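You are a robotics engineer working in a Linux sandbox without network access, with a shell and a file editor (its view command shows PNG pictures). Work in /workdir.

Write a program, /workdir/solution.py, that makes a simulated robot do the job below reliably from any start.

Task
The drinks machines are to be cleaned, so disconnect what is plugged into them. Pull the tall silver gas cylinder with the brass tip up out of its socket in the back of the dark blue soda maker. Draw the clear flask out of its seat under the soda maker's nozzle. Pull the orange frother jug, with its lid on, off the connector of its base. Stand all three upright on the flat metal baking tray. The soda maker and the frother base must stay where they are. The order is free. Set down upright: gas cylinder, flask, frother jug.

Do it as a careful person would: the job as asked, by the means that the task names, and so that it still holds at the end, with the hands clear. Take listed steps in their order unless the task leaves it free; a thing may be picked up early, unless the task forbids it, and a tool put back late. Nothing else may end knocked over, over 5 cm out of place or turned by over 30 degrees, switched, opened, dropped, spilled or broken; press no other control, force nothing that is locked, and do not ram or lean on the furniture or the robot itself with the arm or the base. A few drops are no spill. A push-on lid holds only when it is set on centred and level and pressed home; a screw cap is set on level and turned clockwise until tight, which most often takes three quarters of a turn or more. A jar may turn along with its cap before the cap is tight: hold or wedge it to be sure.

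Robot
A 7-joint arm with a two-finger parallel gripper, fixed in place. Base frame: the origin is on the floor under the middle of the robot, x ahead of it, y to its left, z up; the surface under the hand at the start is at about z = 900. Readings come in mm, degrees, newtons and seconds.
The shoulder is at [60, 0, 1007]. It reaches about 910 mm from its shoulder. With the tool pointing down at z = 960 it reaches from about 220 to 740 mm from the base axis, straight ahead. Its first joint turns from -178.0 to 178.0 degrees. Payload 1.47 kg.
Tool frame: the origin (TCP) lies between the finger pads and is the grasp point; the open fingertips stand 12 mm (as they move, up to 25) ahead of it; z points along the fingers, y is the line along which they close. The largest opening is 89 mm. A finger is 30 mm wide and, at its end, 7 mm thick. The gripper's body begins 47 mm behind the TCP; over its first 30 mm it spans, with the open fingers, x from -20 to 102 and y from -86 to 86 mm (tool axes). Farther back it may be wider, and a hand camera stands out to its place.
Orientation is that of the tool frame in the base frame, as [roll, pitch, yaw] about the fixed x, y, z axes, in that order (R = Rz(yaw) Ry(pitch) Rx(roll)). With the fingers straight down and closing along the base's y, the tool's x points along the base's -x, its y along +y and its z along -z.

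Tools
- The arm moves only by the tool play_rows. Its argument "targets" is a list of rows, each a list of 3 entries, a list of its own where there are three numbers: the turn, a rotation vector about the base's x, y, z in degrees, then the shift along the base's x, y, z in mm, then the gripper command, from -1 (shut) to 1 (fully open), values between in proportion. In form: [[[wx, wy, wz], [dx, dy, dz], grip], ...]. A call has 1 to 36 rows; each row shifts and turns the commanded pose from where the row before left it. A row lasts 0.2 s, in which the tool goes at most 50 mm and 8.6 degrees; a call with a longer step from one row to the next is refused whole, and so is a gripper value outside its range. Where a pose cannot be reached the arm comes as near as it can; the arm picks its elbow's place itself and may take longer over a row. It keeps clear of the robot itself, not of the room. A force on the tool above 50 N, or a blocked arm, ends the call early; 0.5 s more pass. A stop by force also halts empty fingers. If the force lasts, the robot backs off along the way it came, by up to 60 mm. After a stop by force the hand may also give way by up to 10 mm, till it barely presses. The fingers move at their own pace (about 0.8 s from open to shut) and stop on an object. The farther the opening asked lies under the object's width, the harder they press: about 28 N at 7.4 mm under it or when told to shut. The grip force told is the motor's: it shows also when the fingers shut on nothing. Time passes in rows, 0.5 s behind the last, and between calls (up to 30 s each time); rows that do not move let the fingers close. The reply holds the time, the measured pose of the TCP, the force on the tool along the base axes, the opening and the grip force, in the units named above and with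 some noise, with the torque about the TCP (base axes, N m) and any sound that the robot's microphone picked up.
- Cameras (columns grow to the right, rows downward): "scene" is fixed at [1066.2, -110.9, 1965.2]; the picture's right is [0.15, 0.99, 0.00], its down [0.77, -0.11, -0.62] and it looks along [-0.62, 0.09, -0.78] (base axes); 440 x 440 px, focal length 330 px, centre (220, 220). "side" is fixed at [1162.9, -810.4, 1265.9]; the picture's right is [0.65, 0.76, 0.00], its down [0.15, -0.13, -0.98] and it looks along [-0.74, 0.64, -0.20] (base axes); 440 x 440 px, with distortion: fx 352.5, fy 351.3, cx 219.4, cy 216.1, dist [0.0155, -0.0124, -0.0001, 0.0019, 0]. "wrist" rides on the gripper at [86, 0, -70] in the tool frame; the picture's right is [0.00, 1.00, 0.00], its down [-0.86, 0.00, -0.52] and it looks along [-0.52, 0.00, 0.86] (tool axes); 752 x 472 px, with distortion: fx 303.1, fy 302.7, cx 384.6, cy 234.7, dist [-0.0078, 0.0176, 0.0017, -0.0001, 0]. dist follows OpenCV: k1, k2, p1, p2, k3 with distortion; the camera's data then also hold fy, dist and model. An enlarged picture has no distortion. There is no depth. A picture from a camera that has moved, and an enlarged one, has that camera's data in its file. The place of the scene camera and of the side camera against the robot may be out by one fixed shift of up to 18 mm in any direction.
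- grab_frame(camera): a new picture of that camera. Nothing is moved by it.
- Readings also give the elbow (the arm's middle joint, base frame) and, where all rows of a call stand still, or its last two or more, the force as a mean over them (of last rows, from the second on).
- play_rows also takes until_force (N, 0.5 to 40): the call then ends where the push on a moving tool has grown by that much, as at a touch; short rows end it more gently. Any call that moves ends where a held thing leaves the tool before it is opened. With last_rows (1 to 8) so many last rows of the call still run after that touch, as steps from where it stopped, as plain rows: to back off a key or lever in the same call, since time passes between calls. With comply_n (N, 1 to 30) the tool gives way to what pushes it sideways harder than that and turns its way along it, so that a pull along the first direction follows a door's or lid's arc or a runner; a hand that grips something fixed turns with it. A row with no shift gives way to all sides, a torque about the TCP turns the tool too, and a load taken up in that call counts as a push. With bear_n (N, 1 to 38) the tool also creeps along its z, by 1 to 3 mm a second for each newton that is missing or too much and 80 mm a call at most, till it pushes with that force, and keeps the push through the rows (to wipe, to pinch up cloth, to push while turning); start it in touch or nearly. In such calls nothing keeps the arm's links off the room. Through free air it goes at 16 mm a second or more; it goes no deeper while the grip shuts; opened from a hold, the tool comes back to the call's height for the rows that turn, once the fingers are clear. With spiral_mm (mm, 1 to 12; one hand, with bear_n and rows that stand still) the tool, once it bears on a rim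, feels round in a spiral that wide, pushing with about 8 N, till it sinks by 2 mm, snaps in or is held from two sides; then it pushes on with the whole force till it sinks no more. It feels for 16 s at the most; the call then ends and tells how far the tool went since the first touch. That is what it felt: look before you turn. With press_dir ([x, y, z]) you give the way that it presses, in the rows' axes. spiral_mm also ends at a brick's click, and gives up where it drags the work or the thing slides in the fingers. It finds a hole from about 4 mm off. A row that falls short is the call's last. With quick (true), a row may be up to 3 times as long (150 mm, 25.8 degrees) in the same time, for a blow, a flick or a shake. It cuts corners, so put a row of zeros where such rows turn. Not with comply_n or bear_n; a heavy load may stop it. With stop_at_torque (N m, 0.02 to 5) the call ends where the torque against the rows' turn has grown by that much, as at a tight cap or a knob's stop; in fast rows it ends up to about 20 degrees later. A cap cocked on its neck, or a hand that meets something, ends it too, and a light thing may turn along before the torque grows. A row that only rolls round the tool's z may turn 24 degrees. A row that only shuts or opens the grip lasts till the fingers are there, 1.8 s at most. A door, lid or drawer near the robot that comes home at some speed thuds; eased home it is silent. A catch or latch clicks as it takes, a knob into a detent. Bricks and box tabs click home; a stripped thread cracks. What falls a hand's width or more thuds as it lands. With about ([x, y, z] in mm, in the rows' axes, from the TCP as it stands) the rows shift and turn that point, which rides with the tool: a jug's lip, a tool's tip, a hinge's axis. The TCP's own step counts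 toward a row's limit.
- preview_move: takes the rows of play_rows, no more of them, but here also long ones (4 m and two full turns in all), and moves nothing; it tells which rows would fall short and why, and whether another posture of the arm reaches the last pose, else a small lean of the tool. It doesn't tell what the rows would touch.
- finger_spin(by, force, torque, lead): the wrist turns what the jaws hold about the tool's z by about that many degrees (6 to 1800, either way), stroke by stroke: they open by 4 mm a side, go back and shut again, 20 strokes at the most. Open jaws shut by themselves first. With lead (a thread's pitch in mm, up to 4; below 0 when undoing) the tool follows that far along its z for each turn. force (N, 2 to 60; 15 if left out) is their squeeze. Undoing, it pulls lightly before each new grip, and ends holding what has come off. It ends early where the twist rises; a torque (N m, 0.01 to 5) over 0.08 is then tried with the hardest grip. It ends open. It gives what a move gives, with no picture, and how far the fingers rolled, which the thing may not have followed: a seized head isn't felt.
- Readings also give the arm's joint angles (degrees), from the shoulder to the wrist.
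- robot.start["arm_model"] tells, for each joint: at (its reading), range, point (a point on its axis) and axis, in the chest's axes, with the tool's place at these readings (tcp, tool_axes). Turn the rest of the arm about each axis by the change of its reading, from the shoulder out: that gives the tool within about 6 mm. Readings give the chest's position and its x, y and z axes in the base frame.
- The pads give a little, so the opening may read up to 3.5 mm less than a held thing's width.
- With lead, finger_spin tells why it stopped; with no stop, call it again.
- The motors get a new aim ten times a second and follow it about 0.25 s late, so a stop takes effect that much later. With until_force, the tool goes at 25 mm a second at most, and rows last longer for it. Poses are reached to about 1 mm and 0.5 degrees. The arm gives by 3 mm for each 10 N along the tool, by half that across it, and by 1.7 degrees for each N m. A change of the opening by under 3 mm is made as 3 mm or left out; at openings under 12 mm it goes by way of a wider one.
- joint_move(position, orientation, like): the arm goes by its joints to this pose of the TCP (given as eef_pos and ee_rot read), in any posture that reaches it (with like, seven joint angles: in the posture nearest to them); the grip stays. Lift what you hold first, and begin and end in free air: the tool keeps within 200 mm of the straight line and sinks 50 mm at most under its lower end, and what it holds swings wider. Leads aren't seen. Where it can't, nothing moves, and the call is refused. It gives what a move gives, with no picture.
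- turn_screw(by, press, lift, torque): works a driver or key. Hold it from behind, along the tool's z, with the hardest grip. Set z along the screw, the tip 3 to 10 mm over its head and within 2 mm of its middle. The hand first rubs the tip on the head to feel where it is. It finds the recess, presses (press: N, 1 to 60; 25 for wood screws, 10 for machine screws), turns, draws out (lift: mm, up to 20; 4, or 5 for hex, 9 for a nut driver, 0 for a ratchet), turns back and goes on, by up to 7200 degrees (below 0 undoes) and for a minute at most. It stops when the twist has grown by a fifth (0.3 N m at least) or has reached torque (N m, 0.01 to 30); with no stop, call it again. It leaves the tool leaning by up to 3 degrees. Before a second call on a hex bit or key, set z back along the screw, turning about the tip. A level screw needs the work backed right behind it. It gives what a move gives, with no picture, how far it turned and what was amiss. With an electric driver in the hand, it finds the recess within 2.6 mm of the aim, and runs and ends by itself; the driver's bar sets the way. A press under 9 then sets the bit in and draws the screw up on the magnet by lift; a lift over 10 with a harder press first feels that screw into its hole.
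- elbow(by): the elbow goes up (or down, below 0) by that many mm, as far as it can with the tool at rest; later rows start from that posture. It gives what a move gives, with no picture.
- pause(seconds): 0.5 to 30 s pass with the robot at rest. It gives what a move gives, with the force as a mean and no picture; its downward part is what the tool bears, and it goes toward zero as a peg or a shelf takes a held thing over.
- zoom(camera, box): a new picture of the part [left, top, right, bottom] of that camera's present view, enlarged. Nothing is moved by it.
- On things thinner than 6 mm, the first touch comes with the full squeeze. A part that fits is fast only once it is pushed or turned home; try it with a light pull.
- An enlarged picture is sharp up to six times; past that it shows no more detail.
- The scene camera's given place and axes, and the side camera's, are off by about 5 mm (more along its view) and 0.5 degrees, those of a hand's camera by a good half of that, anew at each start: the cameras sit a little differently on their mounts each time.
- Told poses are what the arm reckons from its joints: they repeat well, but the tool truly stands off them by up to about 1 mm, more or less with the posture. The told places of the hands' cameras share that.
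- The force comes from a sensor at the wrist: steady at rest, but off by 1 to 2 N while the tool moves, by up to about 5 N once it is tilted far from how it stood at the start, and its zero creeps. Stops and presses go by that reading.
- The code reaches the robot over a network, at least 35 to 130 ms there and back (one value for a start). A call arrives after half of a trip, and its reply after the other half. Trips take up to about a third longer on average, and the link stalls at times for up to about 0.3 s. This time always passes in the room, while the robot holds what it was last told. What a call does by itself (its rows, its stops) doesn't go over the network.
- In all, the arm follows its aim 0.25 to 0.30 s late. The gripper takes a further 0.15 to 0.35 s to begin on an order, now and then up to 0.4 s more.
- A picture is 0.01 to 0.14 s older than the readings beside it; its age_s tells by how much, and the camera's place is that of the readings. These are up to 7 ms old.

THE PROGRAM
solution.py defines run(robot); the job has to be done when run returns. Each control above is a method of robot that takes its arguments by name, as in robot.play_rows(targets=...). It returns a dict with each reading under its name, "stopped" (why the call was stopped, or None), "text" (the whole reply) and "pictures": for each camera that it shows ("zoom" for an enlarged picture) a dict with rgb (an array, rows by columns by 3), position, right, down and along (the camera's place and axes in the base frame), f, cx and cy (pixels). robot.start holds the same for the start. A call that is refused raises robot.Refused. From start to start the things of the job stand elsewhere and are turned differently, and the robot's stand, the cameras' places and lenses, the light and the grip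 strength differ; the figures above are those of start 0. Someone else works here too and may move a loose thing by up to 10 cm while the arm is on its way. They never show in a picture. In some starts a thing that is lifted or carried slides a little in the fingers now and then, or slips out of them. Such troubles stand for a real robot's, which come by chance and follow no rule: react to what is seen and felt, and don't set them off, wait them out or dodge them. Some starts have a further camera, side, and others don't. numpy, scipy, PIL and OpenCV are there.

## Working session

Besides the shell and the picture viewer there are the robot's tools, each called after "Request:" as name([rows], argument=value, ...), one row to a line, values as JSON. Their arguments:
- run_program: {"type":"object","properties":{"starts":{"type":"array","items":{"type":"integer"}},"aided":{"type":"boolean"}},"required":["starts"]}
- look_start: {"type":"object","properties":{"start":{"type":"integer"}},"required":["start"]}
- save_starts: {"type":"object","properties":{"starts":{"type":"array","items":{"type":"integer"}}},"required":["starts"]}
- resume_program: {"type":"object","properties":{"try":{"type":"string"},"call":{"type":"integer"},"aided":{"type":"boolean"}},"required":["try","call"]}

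Start 0 reads:
clock: 0.0
eef_pos: [407.4, 27.4, 1234.7]
ee_rot: [180.0, 0.0, 179.9]
ft_force: [0.0, 0.0, 0.0]
torque: [0.0, 0.0, 0.0]
gripper_width: 88.7
gripper_force: 0.1
joint angles: [89.9, -35.7, -47.1, 85.9, -28.7, 117.0, -145.2]
elbow: [98.0, -142.1, 1266.0]
chest position: [0.1, -0.0, 1006.9]
chest axes: [[1.0, -0.0004, 0.0], [0.0004, 1.0, 0.0], [0.0, 0.0, 1.0]]
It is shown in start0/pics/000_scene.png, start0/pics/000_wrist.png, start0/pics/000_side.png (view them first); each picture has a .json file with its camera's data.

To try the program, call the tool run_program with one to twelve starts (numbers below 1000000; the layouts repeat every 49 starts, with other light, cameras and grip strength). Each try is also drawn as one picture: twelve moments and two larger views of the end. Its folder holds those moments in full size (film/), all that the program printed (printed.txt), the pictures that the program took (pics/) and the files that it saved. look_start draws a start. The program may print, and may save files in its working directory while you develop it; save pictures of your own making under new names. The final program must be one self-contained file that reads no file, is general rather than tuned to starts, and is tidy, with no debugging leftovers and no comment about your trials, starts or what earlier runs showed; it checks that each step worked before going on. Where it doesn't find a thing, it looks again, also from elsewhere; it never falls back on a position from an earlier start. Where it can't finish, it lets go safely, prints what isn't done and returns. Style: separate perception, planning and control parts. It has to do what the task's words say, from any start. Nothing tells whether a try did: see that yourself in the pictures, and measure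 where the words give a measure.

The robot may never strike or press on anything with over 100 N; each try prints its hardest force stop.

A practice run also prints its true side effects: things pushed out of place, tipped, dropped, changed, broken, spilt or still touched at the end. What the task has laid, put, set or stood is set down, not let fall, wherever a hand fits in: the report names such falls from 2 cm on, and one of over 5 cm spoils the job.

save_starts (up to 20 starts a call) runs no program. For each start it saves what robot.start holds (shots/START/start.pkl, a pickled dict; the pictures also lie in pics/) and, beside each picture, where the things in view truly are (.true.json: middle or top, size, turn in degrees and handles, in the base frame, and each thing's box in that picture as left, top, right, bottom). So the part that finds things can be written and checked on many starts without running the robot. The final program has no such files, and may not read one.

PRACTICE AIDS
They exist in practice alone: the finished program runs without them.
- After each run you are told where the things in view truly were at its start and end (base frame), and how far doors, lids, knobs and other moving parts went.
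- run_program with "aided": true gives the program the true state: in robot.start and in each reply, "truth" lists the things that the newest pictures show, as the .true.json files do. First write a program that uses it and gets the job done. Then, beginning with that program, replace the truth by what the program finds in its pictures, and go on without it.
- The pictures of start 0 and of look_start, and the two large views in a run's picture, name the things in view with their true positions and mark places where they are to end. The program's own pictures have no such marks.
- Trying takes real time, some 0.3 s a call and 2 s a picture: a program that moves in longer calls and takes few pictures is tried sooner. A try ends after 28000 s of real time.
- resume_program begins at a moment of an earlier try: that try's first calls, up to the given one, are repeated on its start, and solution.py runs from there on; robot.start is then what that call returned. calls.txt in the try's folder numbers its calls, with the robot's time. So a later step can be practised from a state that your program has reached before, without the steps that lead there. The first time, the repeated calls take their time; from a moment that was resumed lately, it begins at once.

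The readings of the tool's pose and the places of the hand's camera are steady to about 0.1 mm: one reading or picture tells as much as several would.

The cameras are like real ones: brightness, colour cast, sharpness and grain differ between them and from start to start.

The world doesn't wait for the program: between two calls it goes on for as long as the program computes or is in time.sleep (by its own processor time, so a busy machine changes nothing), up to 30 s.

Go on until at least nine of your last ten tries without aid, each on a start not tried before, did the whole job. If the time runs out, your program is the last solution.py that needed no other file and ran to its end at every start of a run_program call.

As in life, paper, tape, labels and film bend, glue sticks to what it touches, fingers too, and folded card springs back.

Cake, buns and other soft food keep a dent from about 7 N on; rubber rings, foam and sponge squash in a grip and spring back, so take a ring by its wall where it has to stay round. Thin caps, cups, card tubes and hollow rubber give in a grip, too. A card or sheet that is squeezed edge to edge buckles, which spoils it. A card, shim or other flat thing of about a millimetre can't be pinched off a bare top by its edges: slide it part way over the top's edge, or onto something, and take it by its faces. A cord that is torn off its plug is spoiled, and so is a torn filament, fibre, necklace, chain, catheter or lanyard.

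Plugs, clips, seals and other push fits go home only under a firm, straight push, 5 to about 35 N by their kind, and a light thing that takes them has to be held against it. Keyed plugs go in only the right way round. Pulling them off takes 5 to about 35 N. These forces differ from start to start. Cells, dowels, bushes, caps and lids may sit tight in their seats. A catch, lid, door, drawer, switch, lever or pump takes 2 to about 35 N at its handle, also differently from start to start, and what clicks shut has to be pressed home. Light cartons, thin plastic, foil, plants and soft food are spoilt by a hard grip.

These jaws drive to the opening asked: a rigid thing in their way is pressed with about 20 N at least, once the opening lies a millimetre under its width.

```bash
cd /workdir; ls -laR . | head -50; cat start0/pics/*.json; nproc; free -g; python3 -c "import cv2, scipy, numpy; print(cv2.__version__, scipy.__version__, numpy.__version__)"; python3 --version; pip list 2>/dev/null
```

```text
.:
total 16
drwxr-xr-x  4 agent agent 4096 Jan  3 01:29 .
drwxr-xr-x 22 root  root  4096 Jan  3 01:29 ..
drwxr-xr-x  2 agent agent 4096 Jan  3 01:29 pics
drwxr-xr-x  3 agent agent 4096 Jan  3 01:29 start0

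./pics:
total 8
drwxr-xr-x 2 agent agent 4096 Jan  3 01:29 .
drwxr-xr-x 4 agent agent 4096 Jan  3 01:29 ..

./start0:
total 12
drwxr-xr-x 3 agent agent 4096 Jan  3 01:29 .
drwxr-xr-x 4 agent agent 4096 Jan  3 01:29 ..
drwxr-xr-x 2 agent agent 4096 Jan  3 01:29 pics

./start0/pics:
total 1104
drwxr-xr-x 2 agent agent   4096 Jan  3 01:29 .
drwxr-xr-x 3 agent agent   4096 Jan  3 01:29 ..
-rw-r--r-- 1 agent agent    196 Jan  1  1970 000_scene.json
-rw-r--r-- 1 agent agent 347167 Jan  1  1970 000_scene.png
-rw-r--r-- 1 agent agent    274 Jan  1  1970 000_side.json
-rw-r--r-- 1 agent agent 282210 Jan  1  1970 000_side.png
-rw-r--r-- 1 agent agent    271 Jan  1  1970 000_wrist.json
-rw-r--r-- 1 agent agent 478661 Jan  1  1970 000_wrist.png
{"position": [1066.2, -110.9, 1965.2], "right": [0.147, 0.9891, 0.0], "down": [0.7733, -0.1149, -0.6236], "along": [-0.6168, 0.0917, -0.7818], "f": 330.3, "cx": 220.0, "cy": 220.0, "age_s": 0.079}{"position": [1162.9, -810.4, 1265.9], "right": [0.6535, 0.757, 0.0], "down": [0.1541, -0.1331, -0.979], "along": [-0.7411, 0.6398, -0.2036], "f": 352.5, "cx": 219.4, "cy": 216.1, "fy": 351.3, "dist": [0.0155, -0.0124, -0.0001, 0.0019, 0], "model": "radial", "age_s": 0.081}{"position": [321.2, 27.2, 1304.4], "right": [0.0001, 1.0, -0.0007], "down": [0.8559, 0.0003, 0.5171], "along": [0.5171, -0.0007, -0.8559], "f": 303.1, "cx": 384.6, "cy": 234.7, "fy": 302.7, "dist": [-0.0078, 0.0176, 0.0017, -0.0001, 0], "model": "radial", "age_s": 0.09}2
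               total        used        free      shared  buff/cache   available
Mem:               3           0           3           0           0           3
Swap:              0           0           0
4.12.0 1.16.1 2.3.5
Python 3.13.15
```

View /workdir/start0/pics/000_scene.png

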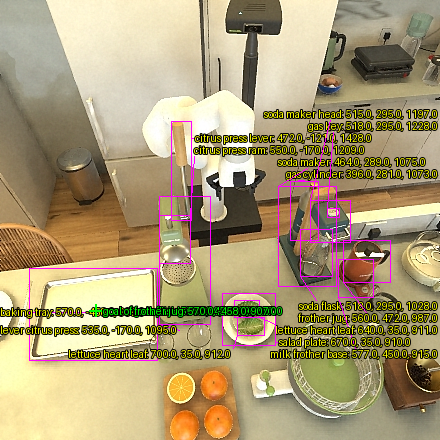

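View /workdir/start0/pics/000_wrist.png

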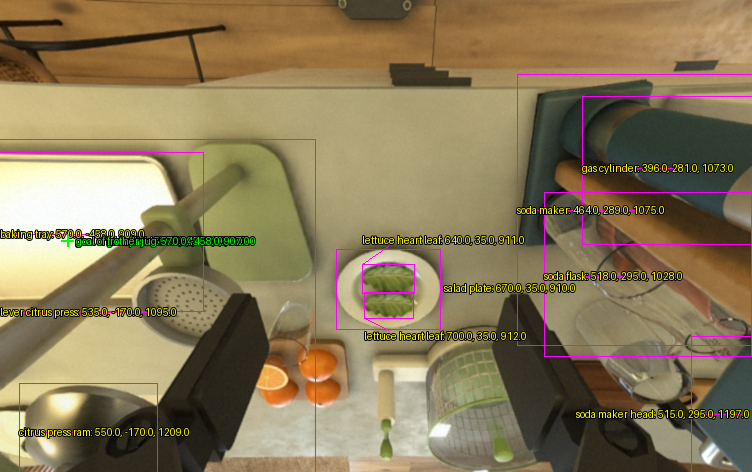

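View /workdir/start0/pics/000_side.png

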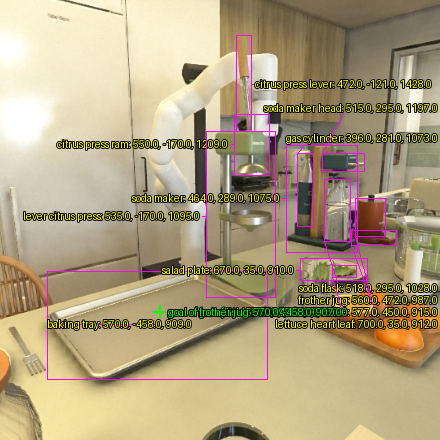

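Request:
save_starts(starts=[0,1,2,3,4,5,6,7,8,9,10,11,12,13,14,15,16,17,18,19])

```text
shots/0: start.pkl, pics/000_scene.true.json, pics/000_wrist.true.json, pics/000_side.true.json
shots/1: start.pkl, pics/000_scene.true.json, pics/000_wrist.true.json, pics/000_side.true.json
shots/2: start.pkl, pics/000_scene.true.json, pics/000_wrist.true.json, pics/000_side.true.json
shots/3: start.pkl, pics/000_scene.true.json, pics/000_wrist.true.json, pics/000_side.true.json
shots/4: start.pkl, pics/000_scene.true.json, pics/000_wrist.true.json, pics/000_side.true.json
shots/5: start.pkl, pics/000_scene.true.json, pics/000_wrist.true.json, pics/000_side.true.json
shots/6: start.pkl, pics/000_scene.true.json, pics/000_wrist.true.json, pics/000_side.true.json
shots/7: start.pkl, pics/000_scene.true.json, pics/000_wrist.true.json, pics/000_side.true.json
shots/8: start.pkl, pics/000_scene.true.json, pics/000_wrist.true.json, pics/000_side.true.json
shots/9: start.pkl, pics/000_scene.true.json, pics/000_wrist.true.json, pics/000_side.true.json
shots/10: start.pkl, pics/000_scene.true.json, pics/000_wrist.true.json, pics/000_side.true.json
shots/11: start.pkl, pics/000_scene.true.json, pics/000_wrist.true.json, pics/000_side.true.json
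shots/12: start.pkl, pics/000_scene.true.json, pics/000_wrist.true.json, pics/000_side.true.json
shots/13: start.pkl, pics/000_scene.true.json, pics/000_wrist.true.json, pics/000_side.true.json
shots/14: start.pkl, pics/000_scene.true.json, pics/000_wrist.true.json, pics/000_side.true.json
shots/15: start.pkl, pics/000_scene.true.json, pics/000_wrist.true.json, pics/000_side.true.json
shots/16: start.pkl, pics/000_scene.true.json, pics/000_wrist.true.json, pics/000_side.true.json
shots/17: start.pkl, pics/000_scene.true.json, pics/000_wrist.true.json, pics/000_side.true.json
shots/18: start.pkl, pics/000_scene.true.json, pics/000_wrist.true.json, pics/000_side.true.json
shots/19: start.pkl, pics/000_scene.true.json, pics/000_wrist.true.json, pics/000_side.true.json
```

```bash
cd /workdir; ls shots/0 shots/0/pics; cat shots/0/pics/000_scene.true.json; echo; python3 -c "
import pickle
s=pickle.load(open('shots/0/start.pkl','rb'))
for k,v in s.items():
    if k=='pictures':
        for c,p in v.items(): print(c,{a:(b if a!='rgb' else b.shape) for a,b in p.items()})
    else: print(k,v)
"
```

```text
shots/0:
pics
start.pkl

shots/0/pics:
000_scene.json
000_scene.png
000_scene.true.json
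000_side.json
000_side.png
000_side.true.json
000_wrist.json
000_wrist.png
000_wrist.true.json
{"time_s": 0.0, "things": [{"name": "gas cylinder", "centre": [396.0, 281.0, 1073.0], "size": [60.0, 60.0, 305.0], "yaw": 97.0, "tilt": 0, "foot_top_z": [920.0, 1225.0], "box": [290, 181, 318, 240]}, {"name": "baking tray", "centre": [570.0, -458.0, 909.0], "size": [390.0, 270.0, 18.0], "yaw": -90.0, "tilt": 0, "foot_top_z": [900.0, 918.0], "box": [29, 268, 157, 360]}, {"name": "soda flask", "centre": [518.0, 295.0, 1028.0], "size": [80.0, 78.0, 215.0], "yaw": 97.0, "tilt": 0, "foot_top_z": [920.0, 1135.0], "box": [300, 229, 332, 276]}, {"name": "frother jug", "centre": [560.0, 472.0, 987.0], "size": [136.0, 92.0, 125.0], "yaw": 90.0, "tilt": 0, "foot_top_z": [924.0, 1049.0], "handles": [[560.0, 532.0, 996.0]], "box": [343, 240, 390, 282]}, {"name": "soda maker", "centre": [464.0, 289.0, 1075.0], "size": [124.0, 218.0, 350.0], "yaw": 97.0, "tilt": 0, "foot_top_z": [900.0, 1250.0], "box": [278, 186, 336, 286]}, {"name": "milk frother base", "centre": [577.0, 450.0, 915.0], "size": [116.0, 150.0, 29.0], "yaw": 90.0, "tilt": 0, "foot_top_z": [900.0, 929.0], "box": [338, 259, 373, 297]}, {"name": "citrus press ram", "centre": [550.0, -170.0, 1209.0], "moves": "slides", "axis": [0.0, 0.0, -1.0], "now": -0.0, "shut_open": [0.0, 85.0], "box": [159, 215, 190, 263]}, {"name": "citrus press lever", "centre": [472.0, -121.0, 1428.0], "handles": [[463.0, -120.0, 1485.0]], "moves": "turns", "axis": [0.0, 1.0, 0.0], "pivot": [500.0, -130.0, 1260.0], "now": -0.0, "shut_open": [0.0, 105.0], "box": [171, 121, 191, 220]}, {"name": "lever citrus press", "centre": [535.0, -170.0, 1095.0], "size": [168.0, 230.0, 390.0], "yaw": 90.0, "tilt": 0, "foot_top_z": [900.0, 1290.0], "box": [159, 196, 210, 324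]}, {"name": "gas key", "centre": [518.0, 295.0, 1228.0], "handles": [[518.0, 295.0, 1231.0]], "moves": "slides", "axis": [0.0, 0.0, -1.0], "now": -0.0, "shut_open": [0.0, 3.0], "box": [327, 208, 339, 217]}, {"name": "soda maker head", "centre": [515.0, 295.0, 1197.0], "handles": [[587.0, 303.0, 1190.0]], "moves": "slides", "axis": [0.0, 0.0, -1.0], "now": 0.4, "shut_open": [0.0, 30.0], "box": [310, 200, 350, 242]}, {"name": "lettuce heart leaf", "centre": [640.0, 35.0, 911.0], "size": [87.0, 57.0, 13.0], "yaw": 90.0, "tilt": 0, "foot_top_z": [905.0, 918.0], "box": [234, 300, 259, 317]}, {"name": "salad plate", "centre": [670.0, 35.0, 910.0], "size": [176.0, 176.0, 20.0], "yaw": 90.0, "tilt": 0, "foot_top_z": [900.0, 920.0], "box": [222, 293, 275, 345]}, {"name": "lettuce heart leaf", "centre": [700.0, 35.0, 912.0], "size": [87.0, 57.0, 14.0], "yaw": 90.0, "tilt": 0, "foot_top_z": [905.0, 919.0], "box": [237, 317, 264, 335]}]}
stopped None
text clock: 0.0
eef_pos: [407.4, 27.4, 1234.7]
ee_rot: [180.0, 0.0, 179.9]
ft_force: [0.0, 0.0, 0.0]
torque: [0.0, 0.0, 0.0]
gripper_width: 88.7
gripper_force: 0.1
joint angles: [89.9, -35.7, -47.1, 85.9, -28.7, 117.0, -145.2]
elbow: [98.0, -142.1, 1266.0]
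chest position: [0.1, -0.0, 1006.9]
chest axes: [[1.0, -0.0004, 0.0], [0.0004, 1.0, 0.0], [0.0, 0.0, 1.0]]
clock 0.0
eef_pos [407.4, 27.4, 1234.7]
ee_rot [180.0, 0.0, 179.9]
ft_force [0.0, 0.0, 0.0]
torque [0.0, 0.0, 0.0]
gripper_width 88.7
gripper_force 0.1
joint angles [89.9, -35.7, -47.1, 85.9, -28.7, 117.0, -145.2]
elbow [98.0, -142.1, 1266.0]
chest position [0.1, -0.0, 1006.9]
chest axes [[1.0, -0.0004, 0.0], [0.0004, 1.0, 0.0], [0.0, 0.0, 1.0]]
scene {'position': array([1066.2, -110.9, 1965.2]), 'right': array([0.147 , 0.9891, 0.    ]), 'down': array([ 0.7733, -0.1149, -0.6236]), 'along': array([-0.6168,  0.0917, -0.7818]), 'f': 330.3, 'cx': 220.0, 'cy': 220.0, 'age_s': 0.079, 'rgb': (440, 440, 3)}
wrist {'position': array([ 321.2,   27.2, 1304.4]), 'right': array([ 1.e-04,  1.e+00, -7.e-04]), 'down': array([8.559e-01, 3.000e-04, 5.171e-01]), 'along': array([ 5.171e-01, -7.000e-04, -8.559e-01]), 'f': 303.1, 'cx': 384.6, 'cy': 234.7, 'fy': 302.7, 'dist': array([-0.0078,  0.0176,  0.0017, -0.0001,  0.    ]), 'model': 'radial', 'age_s': 0.09, 'rgb': (472, 752, 3)}
side {'position': array([1162.9, -810.4, 1265.9]), 'right': array([0.6535, 0.757 , 0.    ]), 'down': array([ 0.1541, -0.1331, -0.979 ]), 'along': array([-0.7411,  0.6398, -0.2036]), 'f': 352.5, 'cx': 219.4, 'cy': 216.1, 'fy': 351.3, 'dist': array([ 0.0155, -0.0124, -0.0001,  0.0019,  0.    ]), 'model': 'radial', 'age_s': 0.081, 'rgb': (440, 440, 3)}
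arm_model {'at': [89.93, -35.66, -47.15, 85.92, -28.68, 116.95, -145.16], 'range': [[-175.0, 175.0], [-116.0, 118.0], [-175.0, 175.0], [-3.0, 181.0], [-175.0, 175.0], [-95.0, 178.0], [-175.0, 175.0]], 'point': [[60.0, 0.0, 0.0], [60.0, 0.0, 0.0], [59.8, -170.8, 238.1], [98.3, -141.8, 258.9], [344.9, -15.6, 474.7], [344.9, -15.6, 474.7], [407.3, 27.7, 377.7]], 'axis': [[0.0, 0.0, 1.0], [-1.0, 0.0012, 0.0], [-0.0007, -0.5829, 0.8125], [-0.6794, 0.5965, 0.4274], [0.7319, 0.5089, 0.4532], [-0.5706, 0.8212, -0.0005], [0.0002, -0.0005, -1.0]], 'slides': [False, False, False, False, False, False, False], 'tcp': [407.4, 27.6, 227.9], 'tool_axes': [[-1.0, 0.0007, -0.0002], [0.0007, 1.0, -0.0005], [0.0002, -0.0005, -1.0]]}
```

Request:
save_starts(starts=[20,21,22,23,24,25,26,27,28,29])

```text
shots/20: start.pkl, pics/000_scene.true.json, pics/000_wrist.true.json, pics/000_side.true.json
shots/21: start.pkl, pics/000_scene.true.json, pics/000_wrist.true.json, pics/000_side.true.json
shots/22: start.pkl, pics/000_scene.true.json, pics/000_wrist.true.json, pics/000_side.true.json
start 23: the simulator could not run this start; take another
shots/24: start.pkl, pics/000_scene.true.json, pics/000_wrist.true.json, pics/000_side.true.json
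shots/25: start.pkl, pics/000_scene.true.json, pics/000_wrist.true.json, pics/000_side.true.json
shots/26: start.pkl, pics/000_scene.true.json, pics/000_wrist.true.json, pics/000_side.true.json
shots/27: start.pkl, pics/000_scene.true.json, pics/000_wrist.true.json, pics/000_side.true.json
shots/28: start.pkl, pics/000_scene.true.json, pics/000_wrist.true.json, pics/000_side.true.json
shots/29: start.pkl, pics/000_scene.true.json, pics/000_wrist.true.json, pics/000_side.true.json
```

```bash
cd /workdir; mkdir -p dev; cat > dev/tab.py <<'E'
import json,pickle,glob,os
for i in sorted(int(x) for x in os.listdir('shots')):
    s=pickle.load(open(f'shots/{i}/start.pkl','rb'))
    T={}
    for f in glob.glob(f'shots/{i}/pics/*.true.json'):
        for t in json.load(open(f))['things']: T[t['name']]=t
    print('==',i,s['eef_pos'],s['ee_rot'],list(s['pictures']), s['joint angles'], s['chest position'])
    for n in ['gas cylinder','soda flask','soda maker','frother jug','milk frother base','baking tray','soda maker head','lever citrus press']:
        t=T.get(n)
        if t: print('   ',n,t['centre'],t.get('size'),t.get('yaw'),t.get('foot_top_z'),t.get('handles',''))
        else: print('   ',n,'MISSING')
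    print('    others',[n for n in T if n not in ['gas cylinder','soda flask','soda maker','frother jug','milk frother base','baking tray','soda maker head','lever citrus press']])
E
python3 dev/tab.py | head -150
```

```text
== 0 [407.4, 27.4, 1234.7] [180.0, 0.0, 179.9] ['scene', 'wrist', 'side'] [89.9, -35.7, -47.1, 85.9, -28.7, 117.0, -145.2] [0.1, -0.0, 1006.9]
    gas cylinder [396.0, 281.0, 1073.0] [60.0, 60.0, 305.0] 97.0 [920.0, 1225.0] 
    soda flask [518.0, 295.0, 1028.0] [80.0, 78.0, 215.0] 97.0 [920.0, 1135.0] 
    soda maker [464.0, 289.0, 1075.0] [124.0, 218.0, 350.0] 97.0 [900.0, 1250.0] 
    frother jug [560.0, 472.0, 987.0] [136.0, 92.0, 125.0] 90.0 [924.0, 1049.0] [[560.0, 532.0, 996.0]]
    milk frother base [577.0, 450.0, 915.0] [116.0, 150.0, 29.0] 90.0 [900.0, 929.0] 
    baking tray [570.0, -458.0, 909.0] [390.0, 270.0, 18.0] -90.0 [900.0, 918.0] 
    soda maker head [515.0, 295.0, 1197.0] None None None [[587.0, 303.0, 1190.0]]
    lever citrus press [535.0, -170.0, 1095.0] [168.0, 230.0, 390.0] 90.0 [900.0, 1290.0] 
    others ['citrus press ram', 'citrus press lever', 'gas key', 'lettuce heart leaf', 'salad plate']
== 1 [298.0, 117.7, 1264.9] [-179.7, 0.1, -180.0] ['scene', 'wrist', 'side'] [66.9, -30.3, -20.9, 90.3, -12.1, 117.9, -137.0] [-0.0, -0.0, 1007.0]
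    gas cylinder [381.0, 232.0, 1073.0] [60.0, 60.0, 305.0] -12.0 [920.0, 1225.0] 
    soda flask [355.0, 112.0, 1028.0] [80.0, 78.0, 215.0] -12.0 [920.0, 1135.0] 
    soda maker [366.0, 165.0, 1075.0] [124.0, 218.0, 350.0] -12.0 [900.0, 1250.0] 
    frother jug [510.0, 472.0, 987.0] [136.0, 92.0, 125.0] 90.0 [924.0, 1049.0] [[510.0, 532.0, 996.0]]
    milk frother base [527.0, 450.0, 915.0] [116.0, 150.0, 29.0] 90.0 [900.0, 929.0] 
    baking tray [520.0, -458.0, 909.0] [390.0, 270.0, 18.0] -90.0 [900.0, 918.0] 
    soda maker head [356.0, 115.0, 1197.0] None None None [[341.0, 44.0, 1190.0]]
    lever citrus press [485.0, -170.0, 1095.0] [168.0, 230.0, 390.0] 90.0 [900.0, 1290.0] 
    others ['gas key', 'citrus press lever', 'citrus press ram', 'frother lid']
== 2 [287.7, 140.5, 1310.3] [-180.0, 0.0, 180.0] ['scene', 'wrist', 'side'] [62.8, -21.2, -17.8, 75.1, -7.7, 124.9, -138.3] [-0.1, -0.2, 1007.1]
    gas cylinder [335.0, 68.0, 1073.0] [60.0, 60.0, 305.0] 89.0 [920.0, 1225.0] 
    soda flask [458.0, 66.0, 1028.0] [80.0, 78.0, 215.0] 89.0 [920.0, 1135.0] 
    soda maker [404.0, 67.0, 1075.0] [124.0, 218.0, 350.0] 89.0 [900.0, 1250.0] 
    frother jug [510.0, 472.0, 987.0] [136.0, 92.0, 125.0] 90.0 [924.0, 1049.0] [[510.0, 532.0, 996.0]]
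    milk frother base [527.0, 450.0, 915.0] [116.0, 150.0, 29.0] 90.0 [900.0, 929.0] 
    baking tray [520.0, -458.0, 909.0] [390.0, 270.0, 18.0] -90.0 [900.0, 918.0] 
    soda maker head [455.0, 66.0, 1197.0] None None None [[528.0, 64.0, 1190.0]]
    lever citrus press [485.0, -170.0, 1095.0] [168.0, 230.0, 390.0] 90.0 [900.0, 1290.0] 
    others ['gas key', 'citrus press lever', 'citrus press ram']
== 3 [310.2, 79.4, 1293.5] [-179.9, 0.0, 180.0] ['scene', 'wrist', 'side'] [87.2, -33.3, -31.4, 80.3, -21.2, 127.1, -133.1] [0.2, -0.0, 1007.1]
    gas cylinder [402.0, 347.0, 1073.0] [60.0, 60.0, 305.0] 81.0 [920.0, 1225.0] 
    soda flask [524.0, 328.0, 1028.0] [80.0, 78.0, 215.0] 81.0 [920.0, 1135.0] 
    soda maker [470.0, 336.0, 1075.0] [124.0, 218.0, 350.0] 81.0 [900.0, 1250.0] 
    frother jug [510.0, 572.0, 987.0] [136.0, 92.0, 125.0] 90.0 [924.0, 1049.0] [[510.0, 632.0, 996.0]]
    milk frother base [527.0, 550.0, 915.0] [116.0, 150.0, 29.0] 90.0 [900.0, 929.0] 
    baking tray [520.0, -358.0, 909.0] [390.0, 270.0, 18.0] -90.0 [900.0, 918.0] 
    soda maker head [520.0, 328.0, 1197.0] None None None [[593.0, 317.0, 1190.0]]
    lever citrus press [485.0, -70.0, 1095.0] [168.0, 230.0, 390.0] 90.0 [900.0, 1290.0] 
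    others ['citrus press lever', 'citrus press ram', 'gas key']
== 4 [283.9, -148.3, 1307.8] [-179.9, 0.0, 179.9] ['scene', 'wrist', 'side'] [-34.9, -19.8, 0.9, 76.2, 0.3, 123.6, 146.2] [-0.0, 0.0, 1007.1]
    gas cylinder [640.0, 326.0, 1073.0] [60.0, 60.0, 305.0] -77.0 [920.0, 1225.0] 
    soda flask [521.0, 298.0, 1028.0] [80.0, 78.0, 215.0] -77.0 [920.0, 1135.0] 
    soda maker [573.0, 310.0, 1075.0] [124.0, 218.0, 350.0] -77.0 [900.0, 1250.0] 
    frother jug [560.0, 522.0, 987.0] [136.0, 92.0, 125.0] 90.0 [924.0, 1049.0] [[560.0, 582.0, 996.0]]
    milk frother base [577.0, 500.0, 915.0] [116.0, 150.0, 29.0] 90.0 [900.0, 929.0] 
    baking tray [570.0, -408.0, 909.0] [390.0, 270.0, 18.0] -90.0 [900.0, 918.0] 
    soda maker head MISSING
    lever citrus press [535.0, -120.0, 1095.0] [168.0, 230.0, 390.0] 90.0 [900.0, 1290.0] 
    others ['citrus press lever', 'citrus press ram']
== 5 [387.1, 61.6, 1257.7] [179.8, 0.0, 180.0] ['scene', 'wrist', 'side'] [89.8, -31.4, -44.4, 82.1, -24.4, 118.9, -142.6] [-0.2, -0.0, 1007.0]
    gas cylinder [537.0, 356.0, 1073.0] [60.0, 60.0, 305.0] -84.0 [920.0, 1225.0] 
    soda flask [414.0, 342.0, 1028.0] [80.0, 78.0, 215.0] -84.0 [920.0, 1135.0] 
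    soda maker [468.0, 348.0, 1075.0] [124.0, 218.0, 350.0] -84.0 [900.0, 1250.0] 
    frother jug [560.0, 522.0, 987.0] [136.0, 92.0, 125.0] 90.0 [924.0, 1049.0] [[560.0, 582.0, 996.0]]
    milk frother base [577.0, 500.0, 915.0] [116.0, 150.0, 29.0] 90.0 [900.0, 929.0] 
    baking tray [570.0, -408.0, 909.0] [390.0, 270.0, 18.0] -90.0 [900.0, 918.0] 
    soda maker head [418.0, 342.0, 1197.0] None None None [[345.0, 334.0, 1190.0]]
    lever citrus press [535.0, -120.0, 1095.0] [168.0, 230.0, 390.0] 90.0 [900.0, 1290.0] 
    others ['citrus press lever', 'citrus press ram', 'gas key', 'lettuce heart leaf']
== 6 [239.1, -269.8, 1284.7] [180.0, 0.0, 179.9] ['scene', 'wrist', 'side'] [-55.8, -13.9, -0.4, 76.2, -0.1, 117.7, 123.8] [0.0, -0.0, 1007.2]
    gas cylinder [536.0, 294.0, 1073.0] [60.0, 60.0, 305.0] -85.0 [920.0, 1225.0] 
    soda flask [413.0, 283.0, 1028.0] [80.0, 78.0, 215.0] -85.0 [920.0, 1135.0] 
    soda maker [467.0, 288.0, 1075.0] [124.0, 218.0, 350.0] -85.0 [900.0, 1250.0] 
    frother jug [510.0, 522.0, 987.0] [136.0, 92.0, 125.0] 90.0 [924.0, 1049.0] [[510.0, 582.0, 996.0]]
    milk frother base [527.0, 500.0, 915.0] [116.0, 150.0, 29.0] 90.0 [900.0, 929.0] 
    baking tray [520.0, -408.0, 909.0] [390.0, 270.0, 18.0] -90.0 [900.0, 918.0] 
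    soda maker head MISSING
    lever citrus press [485.0, -120.0, 1095.0] [168.0, 230.0, 390.0] 90.0 [900.0, 1290.0] 
    others ['citrus press lever', 'citrus press ram']
== 7 [331.8, -223.6, 1260.5] [179.9, 0.1, -180.0] ['scene', 'wrist', 'side'] [-30.4, -12.3, -7.0, 79.7, -1.5, 112.6, 142.1] [0.0, -0.1, 1007.0]
    gas cylinder [331.0, 331.0, 1073.0] [60.0, 60.0, 305.0] -4.0 [920.0, 1225.0] 
    soda flask [322.0, 208.0, 1028.0] [80.0, 78.0, 215.0] -4.0 [920.0, 1135.0] 
    soda maker [326.0, 262.0, 1075.0] [124.0, 218.0, 350.0] -4.0 [900.0, 1250.0] 
    frother jug [460.0, 522.0, 987.0] [136.0, 92.0, 125.0] 90.0 [924.0, 1049.0] [[460.0, 582.0, 996.0]]
    milk frother base [477.0, 500.0, 915.0] [116.0, 150.0, 29.0] 90.0 [900.0, 929.0] 
    baking tray [470.0, -408.0, 909.0] [390.0, 270.0, 18.0] -90.0 [900.0, 918.0] 
    soda maker head [322.0, 211.0, 1197.0] None None None [[317.0, 138.0, 1190.0]]
    lever citrus press [435.0, -120.0, 1095.0] [168.0, 230.0, 390.0] 90.0 [900.0, 1290.0] 
    others ['citrus press ram', 'citrus press lever', 'gas key']
== 8 [307.7, -88.5, 1285.6] [-179.9, 0.0, 180.0] ['scene', 'wrist', 'side'] [-119.5, -46.7, 32.3, 80.0, 34.4, 136.4, 110.3] [0.1, 0.0, 1007.0]
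    gas cylinder [457.0, 262.0, 1073.0] [60.0, 60.0, 305.0] 89.0 [920.0, 1225.0] 
    soda flask [580.0, 259.0, 1028.0] [80.0, 78.0, 215.0] 89.0 [920.0, 1135.0] 
    soda maker [526.0, 260.0, 1075.0] [124.0, 218.0, 350.0] 89.0 [900.0, 1250.0] 
    frother jug [510.0, 522.0, 987.0] [136.0, 92.0, 125.0] 90.0 [924.0, 1049.0] [[510.0, 582.0, 996.0]]
    milk frother base [527.0, 500.0, 915.0] [116.0, 150.0, 29.0] 90.0 [900.0, 929.0] 
    baking tray [520.0, -408.0, 909.0] [390.0, 270.0, 18.0] -90.0 [900.0, 918.0] 
    soda maker head [577.0, 259.0, 1197.0] None None None [[650.0, 257.0, 1190.0]]
    lever citrus press [485.0, -120.0, 1095.0] [168.0, 230.0, 390.0] 90.0 [900.0, 1290.0] 
    others ['citrus press lever', 'citrus press ram', 'gas key']
== 9 [259.0, -293.8, 1220.4] [180.0, 0.0, 180.0] ['scene', 'wrist', 'side'] [-55.7, -16.3, -0.1, 91.2, 0.0, 105.1, 124.2] [-0.0, 0.1, 1006.9]
    gas cylinder [459.0, 257.0, 1073.0] [60.0, 60.0, 305.0] -92.0 [920.0, 1225.0] 
    soda flask [336.0, 262.0, 1028.0] [80.0, 78.0, 215.0] -92.0 [920.0, 1135.0] 
    soda maker [390.0, 260.0, 1075.0] [124.0, 218.0, 350.0] -92.0 [900.0, 1250.0] 
    frother jug [510.0, 522.0, 987.0] [136.0, 92.0, 125.0] 90.0 [924.0, 1049.0] [[510.0, 582.0, 996.0]]
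    milk frother base [527.0, 500.0, 915.0] [116.0, 150.0, 29.0] 90.0 [900.0, 929.0] 
    baking tray [520.0, -408.0, 909.0] [390.0, 270.0, 18.0] -90.0 [900.0, 918.0] 
    soda maker head MISSING
    lever citrus press [485.0, -120.0, 1095.0] [168.0, 230.0, 390.0] 90.0 [900.0, 1290.0] 
    others ['citrus press ram', 'citrus press lever']
== 10 [379.8, 263.9, 1183.7] [180.0, 0.0, -180.0] ['scene', 'wrist', 'side'] [39.0, -8.0, 0.5, 89.7, 0.1, 98.3, -140.5] [-0.0, 0.0, 1006.9]
    gas cylinder [500.0, 376.0, 1073.0] [60.0, 60.0, 305.0] 64.0 [920.0, 1225.0] 
    soda flask [611.0, 323.0, 1028.0] [80.0, 78.0, 215.0] 64.0 [920.0, 1135.0] 
    soda maker [562.0, 346.0, 1075.0] [124.0, 218.0, 350.0] 64.0 [900.0, 1250.0] 
    frother jug [560.0, 572.0, 987.0] [136.0, 92.0, 125.0] 90.0 [924.0, 1049.0] [[560.0, 632.0, 996.0]]
    milk frother base [577.0, 550.0, 915.0] [116.0, 150.0, 29.0] 90.0 [900.0, 929.0] 
    baking tray [570.0, -358.0, 909.0] [390.0, 270.0, 18.0] -90.0 [900.0, 918.0] 
    soda maker head [608.0, 324.0, 1197.0] None None None [[674.0, 293.0, 1190.0]]
    lever citrus press [535.0, -70.0, 1095.0] [168.0, 230.0, 390.0] 90.0 [900.0, 1290.0] 
    others ['gas key', 'frother lid', 'citrus press ram', 'citrus press lever', 'lettuce heart leaf', 'salad plate']
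== 11 [358.0, 158.1, 1219.9] [180.0, 0.0, 179.9] ['scene', 'wrist', 'side'] [70.0, -23.3, -28.2, 93.6, -11.3, 106.9, -139.5] [-0.0, -0.0, 1007.1]
    gas cylinder [367.0, 315.0, 1073.0] [60.0, 60.0, 305.0] 80.0 [920.0, 1225.0] 
    soda flask [488.0, 294.0, 1028.0] [80.0, 78.0, 215.0] 80.0 [920.0, 1135.0] 
    soda maker [435.0, 303.0, 1075.0] [124.0, 218.0, 350.0] 80.0 [900.0, 1250.0] 
    frother jug [460.0, 522.0, 987.0] [136.0, 92.0, 125.0] 90.0 [924.0, 1049.0] [[460.0, 582.0, 996.0]]
    milk frother base [477.0, 500.0, 915.0] [116.0, 150.0, 29.0] 90.0 [900.0, 929.0] 
    baking tray [470.0, -408.0, 909.0] [390.0, 270.0, 18.0] -90.0 [900.0, 918.0] 
    soda maker head [485.0, 294.0, 1197.0] None None None [[557.0, 282.0, 1190.0]]
    lever citrus press [435.0, -120.0, 1095.0] [168.0, 230.0, 390.0] 90.0 [900.0, 1290.0] 
    others ['gas key', 'citrus press ram', 'citrus press lever', 'lettuce heart leaf', 'salad plate', 'frother lid']
== 12 [390.3, 37.4, 1209.8] [180.0, 0.1, 179.9] ['scene', 'wrist', 'side'] [88.5, -41.4, -42.8, 95.1, -29.7, 114.6, -139.6] [0.1, 0.0, 1006.9]
    gas cylinder [514.0, 273.0, 1073.0] [60.0, 60.0, 305.0] -97.0 [920.0, 1225.0] 
    soda flask [391.0, 287.0, 1028.0] [80.0, 78.0, 215.0] -97.0 [920.0, 1135.0] 
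    soda maker [445.0, 281.0, 1075.0] [124.0, 218.0, 350.0] -97.0 [900.0, 1250.0] 
    frother jug [560.0, 572.0, 987.0] [136.0, 92.0, 125.0] 90.0 [924.0, 1049.0] [[560.0, 632.0, 996.0]]
    milk frother base [577.0, 550.0, 915.0] [116.0, 150.0, 29.0] 90.0 [900.0, 929.0] 
    baking tray [570.0, -358.0, 909.0] [390.0, 270.0, 18.0] -90.0 [900.0, 918.0] 
    soda maker head [395.0, 287.0, 1197.0] None None None [[322.0, 295.0, 1190.0]]
    lever citrus press [535.0, -70.0, 1095.0] [168.0, 230.0, 390.0] 90.0 [900.0, 1290.0] 
    others ['citrus press ram', 'citrus press lever', 'gas key', 'lettuce heart leaf', 'salad plate', 'juice glass']
== 13 [289.8, -136.7, 1311.4] [180.0, 0.0, 179.9] ['scene', 'wrist', 'side'] [-38.0, -19.4, 4.3, 74.9, 1.7, 124.5, 147.1] [0.1, 0.1, 1007.0]
    gas cylinder [459.0, 330.0, 1073.0] [60.0, 60.0, 305.0] 59.0 [920.0, 1225.0] 
    soda flask [565.0, 268.0, 1028.0] [80.0, 78.0, 215.0] 59.0 [920.0, 1135.0] 
    soda maker [518.0, 295.0, 1075.0] [124.0, 218.0, 350.0] 59.0 [900.0, 1250.0] 
    frother jug [460.0, 522.0, 987.0] [136.0, 92.0, 125.0] 90.0 [924.0, 1049.0] [[460.0, 582.0, 996.0]]
    milk frother base [477.0, 500.0, 915.0] [116.0, 150.0, 29.0] 90.0 [900.0, 929.0] 
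    baking tray [470.0, -408.0, 909.0] [390.0, 270.0, 18.0] -90.0 [900.0, 918.0] 
    soda maker head MISSING
    lever citrus press [435.0, -120.0, 1095.0] [168.0, 230.0, 390.0] 90.0 [900.0, 1290.0] 
    others ['citrus press lever', 'citrus press ram']
== 14 [410.9, 80.1, 1235.2] [180.0, 0.0, -180.0] ['scene', 'wrist', 'side'] [88.8, -27.6, -48.1, 84.8, -22.0, 112.8, -144.8] [-0.1, 0.0, 1006.8]
    gas cylinder [361.0, 165.0, 1073.0] [60.0, 60.0, 305.0] 176.0 [920.0, 1225.0] 
    soda flask [370.0, 288.0, 1028.0] [80.0, 78.0, 215.0] 176.0 [920.0, 1135.0] 
    soda maker [366.0, 234.0, 1075.0] [124.0, 218.0, 350.0] 176.0 [900.0, 1250.0] 
    frother jug [510.0, 522.0, 987.0] [136.0, 92.0, 125.0] 90.0 [924.0, 1049.0] [[510.0, 582.0, 996.0]]
    milk frother base [527.0, 500.0, 915.0] [116.0, 150.0, 29.0] 90.0 [900.0, 929.0] 
    baking tray [520.0, -408.0, 909.0] [390.0, 270.0, 18.0] -90.0 [900.0, 918.0] 
    soda maker head [370.0, 285.0, 1197.0] None None None [[375.0, 358.0, 1190.0]]
    lever citrus press [485.0, -120.0, 1095.0] [168.0, 230.0, 390.0] 90.0 [900.0, 1290.0] 
    others ['gas key', 'citrus press ram', 'citrus press lever', 'lettuce heart leaf', 'salad plate', 'juice glass']Traceback (most recent call last):
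  File "/workdir/dev/tab.py", line 10, in <module>
    if t: print('   ',n,t['centre'],t.get('size'),t.get('yaw'),t.get('foot_top_z'),t.get('handles',''))
          ~~~~~^^^^^^^^^^^^^^^^^^^^^^^^^^^^^^^^^^^^^^^^^^^^^^^^^^^^^^^^^^^^^^^^^^^^^^^^^^^^^^^^^^^^^^^^
BrokenPipeError: [Errno 32] Broken pipe
```

```bash
cd /workdir; cat > dev/tab.py <<'E'
import json,pickle,glob,os
for i in sorted(int(x) for x in os.listdir('shots')):
    if not os.path.exists(f'shots/{i}/start.pkl'): continue
    s=pickle.load(open(f'shots/{i}/start.pkl','rb'))
    T={}
    for f in glob.glob(f'shots/{i}/pics/*.true.json'):
        for t in json.load(open(f))['things']: T[t['name']]=t
    o=f'{i:2d} '
    for n in ['gas cylinder','soda flask','frother jug','baking tray','lever citrus press']:
        t=T.get(n)
        o+= f"{n.split()[-1]} {t['centre'][0]:.0f},{t['centre'][1]:.0f},y{t['yaw']:.0f} " if t else n+' MISSING '
    print(o, 'cam',s['pictures']['scene']['position'].round(), 'side' in s['pictures'], s['eef_pos'])
E
python3 dev/tab.py
cat > dev/mont.py <<'E'
import sys,cv2,numpy as np
cam=sys.argv[1]; ids=[int(x) for x in sys.argv[3:]]
ims=[]
for i in ids:
    im=cv2.imread(f'shots/{i}/pics/000_{cam}.png'); cv2.putText(im,str(i),(5,25),0,0.9,(0,0,255),2); ims.append(im)
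n=4 if cam!='wrist' else 2
while len(ims)%n: ims.append(ims[0]*0)
cv2.imwrite(sys.argv[2],np.vstack([np.hstack(ims[k:k+n]) for k in range(0,len(ims),n)]))
E
python3 dev/mont.py scene dev/m1.png 0 1 2 3 4 5 6 7 8 9 10 11
```

```text
 0 cylinder 396,281,y97 flask 518,295,y97 jug 560,472,y90 tray 570,-458,y-90 press 535,-170,y90  cam [1066. -111. 1965.] True [407.4, 27.4, 1234.7]
 1 cylinder 381,232,y-12 flask 355,112,y-12 jug 510,472,y90 tray 520,-458,y-90 press 485,-170,y90  cam [ 968. -549. 1852.] True [298.0, 117.7, 1264.9]
 2 cylinder 335,68,y89 flask 458,66,y89 jug 510,472,y90 tray 520,-458,y-90 press 485,-170,y90  cam [ 597.  702. 1832.] True [287.7, 140.5, 1310.3]
 3 cylinder 402,347,y81 flask 524,328,y81 jug 510,572,y90 tray 520,-358,y-90 press 485,-70,y90  cam [1333. -587. 1970.] True [310.2, 79.4, 1293.5]
 4 cylinder 640,326,y-77 flask 521,298,y-77 jug 560,522,y90 tray 570,-408,y-90 press 535,-120,y90  cam [ 616.  669. 1923.] True [283.9, -148.3, 1307.8]
 5 cylinder 537,356,y-84 flask 414,342,y-84 jug 560,522,y90 tray 570,-408,y-90 press 535,-120,y90  cam [ 760.  861. 1635.] True [387.1, 61.6, 1257.7]
 6 cylinder 536,294,y-85 flask 413,283,y-85 jug 510,522,y90 tray 520,-408,y-90 press 485,-120,y90  cam [1181. -144. 1829.] True [239.1, -269.8, 1284.7]
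 7 cylinder 331,331,y-4 flask 322,208,y-4 jug 460,522,y90 tray 470,-408,y-90 press 435,-120,y90  cam [1052. -218. 1873.] True [331.8, -223.6, 1260.5]
 8 cylinder 457,262,y89 flask 580,259,y89 jug 510,522,y90 tray 520,-408,y-90 press 485,-120,y90  cam [ 707.  598. 1941.] True [307.7, -88.5, 1285.6]
 9 cylinder 459,257,y-92 flask 336,262,y-92 jug 510,522,y90 tray 520,-408,y-90 press 485,-120,y90  cam [1068. -558. 1706.] True [259.0, -293.8, 1220.4]
10 cylinder 500,376,y64 flask 611,323,y64 jug 560,572,y90 tray 570,-358,y-90 press 535,-70,y90  cam [ 713. 1044. 2081.] True [379.8, 263.9, 1183.7]
11 cylinder 367,315,y80 flask 488,294,y80 jug 460,522,y90 tray 470,-408,y-90 press 435,-120,y90  cam [1638. -956. 1980.] True [358.0, 158.1, 1219.9]
12 cylinder 514,273,y-97 flask 391,287,y-97 jug 560,572,y90 tray 570,-358,y-90 press 535,-70,y90  cam [1072. -283. 1898.] True [390.3, 37.4, 1209.8]
13 cylinder 459,330,y59 flask 565,268,y59 jug 460,522,y90 tray 470,-408,y-90 press 435,-120,y90  cam [ 640.  874. 1676.] True [289.8, -136.7, 1311.4]
14 cylinder 361,165,y176 flask 370,288,y176 jug 510,522,y90 tray 520,-408,y-90 press 485,-120,y90  cam [1105.   77. 1892.] True [410.9, 80.1, 1235.2]
15 cylinder 398,177,y-168 flask 372,297,y-168 jug 460,572,y90 tray 470,-358,y-90 press 435,-70,y90  cam [1215.  230. 1722.] True [317.0, 49.1, 1224.6]
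16 cylinder 445,169,y-165 flask 412,288,y-165 jug 510,522,y90 tray 520,-408,y-90 press 485,-120,y90  cam [1017. -474. 1845.] True [280.1, -155.7, 1278.6]
17 cylinder 369,303,y75 flask 487,271,y75 jug 460,522,y90 tray 470,-408,y-90 press 435,-120,y90  cam [-278.  626. 1669.] True [392.9, 75.3, 1259.5]
18 cylinder 459,198,y-162 flask 420,315,y-162 jug 560,522,y90 tray 570,-408,y-90 press 535,-120,y90  cam [ 871. -623. 1862.] True [327.1, 170.6, 1256.1]
19 cylinder 369,190,y-151 flask 309,297,y-151 jug 460,522,y90 tray 470,-408,y-90 press 435,-120,y90  cam [1171.  -70. 1767.] True [293.1, -215.8, 1252.9]
20 cylinder 410,352,y82 flask 532,336,y82 jug 560,522,y90 tray 570,-408,y-90 press 535,-120,y90  cam [  92.  499. 1983.] True [397.9, 236.6, 1211.1]
21 cylinder 325,213,y169 flask 348,334,y169 jug 460,522,y90 tray 470,-408,y-90 press 435,-120,y90  cam [ 657.  616. 1913.] True [352.0, 79.5, 1229.7]
22 cylinder 389,-4,y-165 flask 370,121,y-173 jug 460,472,y90 tray 470,-458,y-90 press 435,-171,y90  cam [1126.  231. 1789.] True [236.7, -215.9, 1294.8]
24 cylinder 610,323,y-100 flask 489,344,y-100 jug 560,572,y90 tray 570,-358,y-90 press 535,-70,y90  cam [ 578.  808. 1841.] True [274.6, -165.5, 1299.3]
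25 cylinder 397,35,y162 flask 434,154,y162 jug 510,472,y90 tray 520,-458,y-90 press 485,-170,y90  cam [ 969.  347. 1913.] True [374.9, 113.5, 1257.7]
26 cylinder 394,298,y10 flask 415,177,y10 jug 510,522,y90 tray 520,-408,y-90 press 485,-120,y90  cam [1021. -244. 1939.] True [276.1, -281.8, 1211.8]
27 cylinder 331,121,y179 flask 334,244,y179 jug 460,472,y90 tray 470,-458,y-90 press 435,-170,y90  cam [ 634.  570. 1919.] True [357.6, 160.0, 1250.4]
28 cylinder 423,334,y-95 flask 300,344,y-95 jug 460,572,y90 tray 470,-358,y-90 press 435,-70,y90  cam [ 508.  697. 1935.] True [315.4, 55.8, 1269.1]
29 cylinder 350,252,y99 flask 471,271,y99 jug 460,522,y90 tray 470,-408,y-90 press 435,-120,y90  cam [ 591.  627. 1930.] True [319.9, -22.2, 1231.9]
```

View /workdir/dev/m1.png

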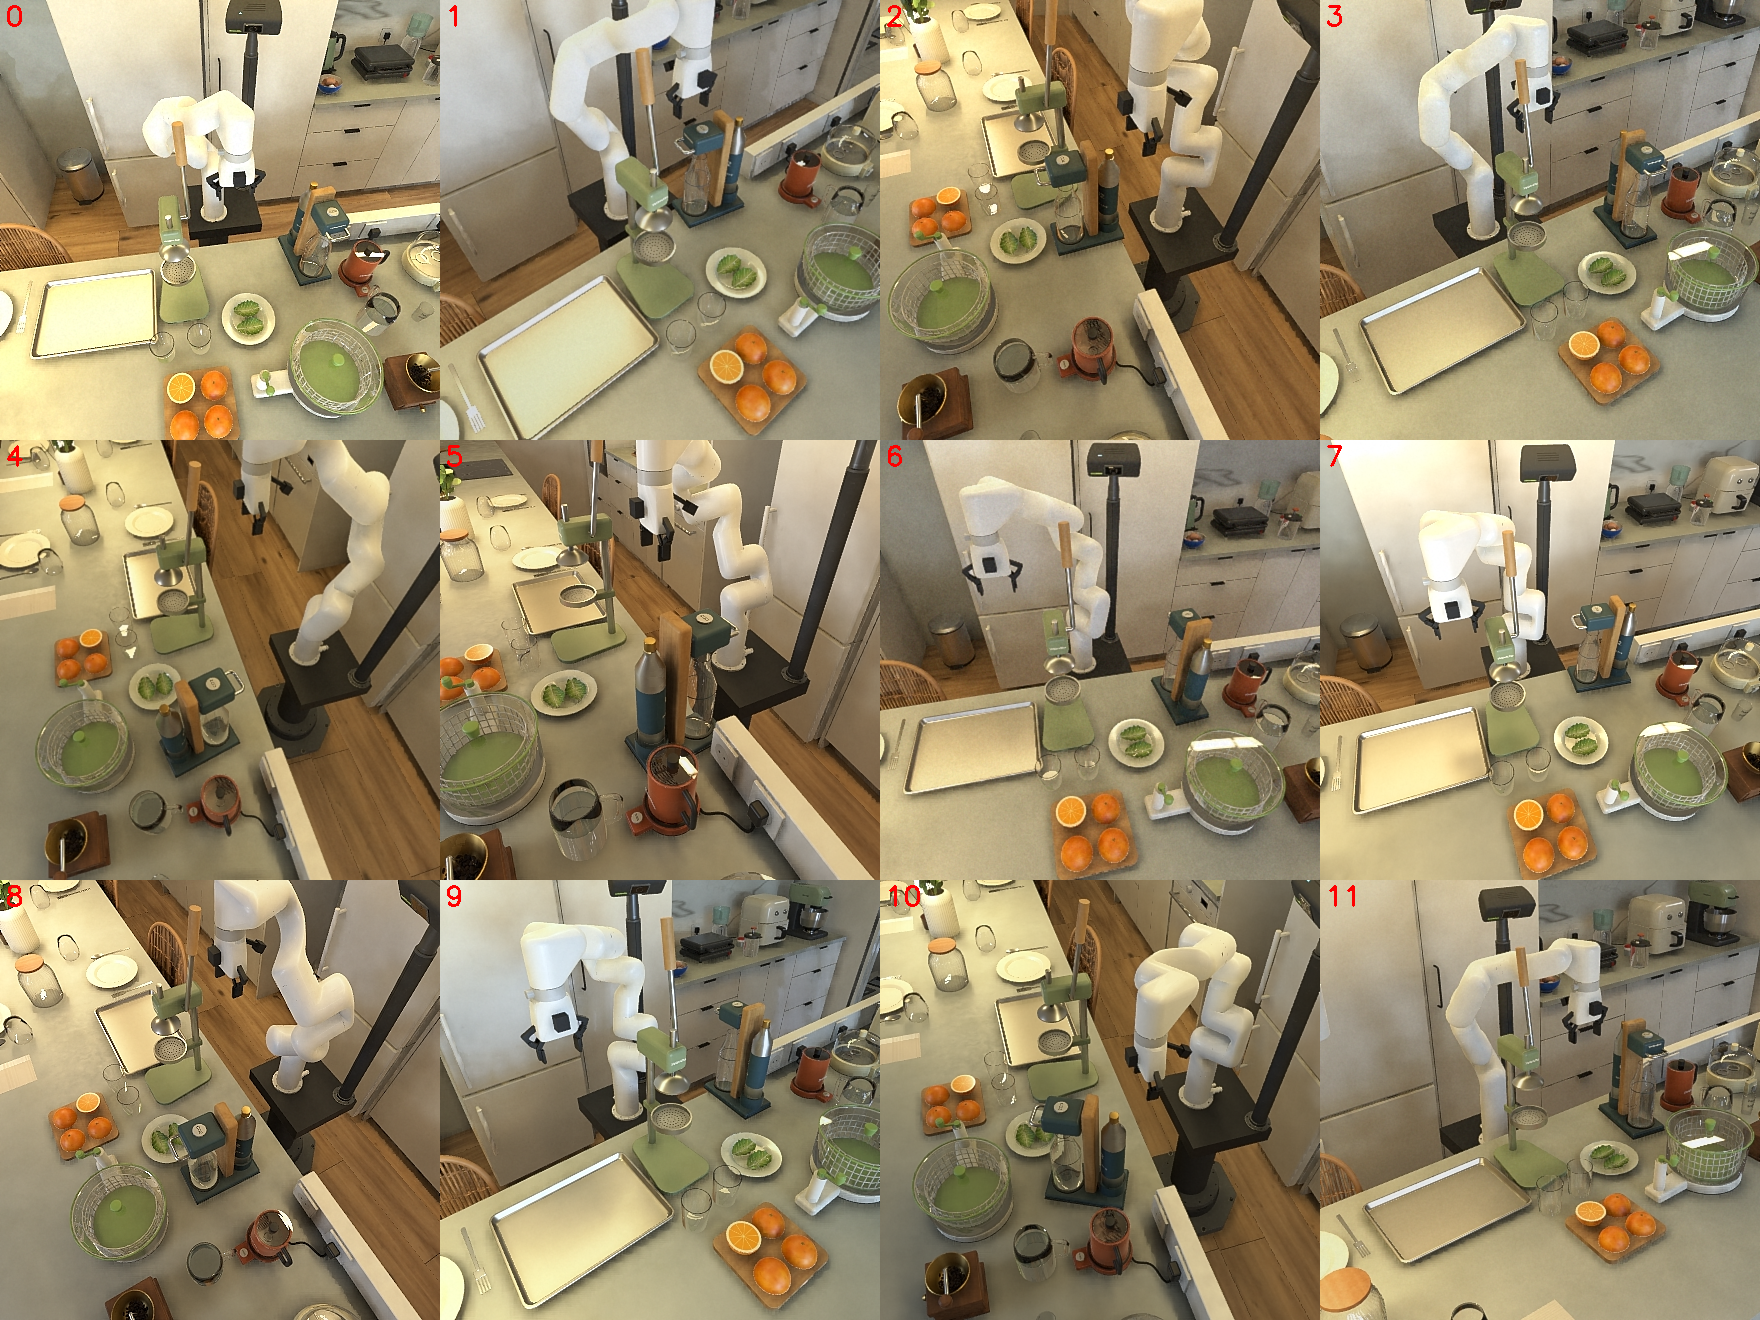

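```bash
cd /workdir; python3 dev/mont.py scene dev/m1.png 13 14 15 16 17 18 19 20 21 22 25 28;  python3 dev/mont.py side dev/m2.png 1 2 3 4 5 6 7 8
```

```text
(no output)
```

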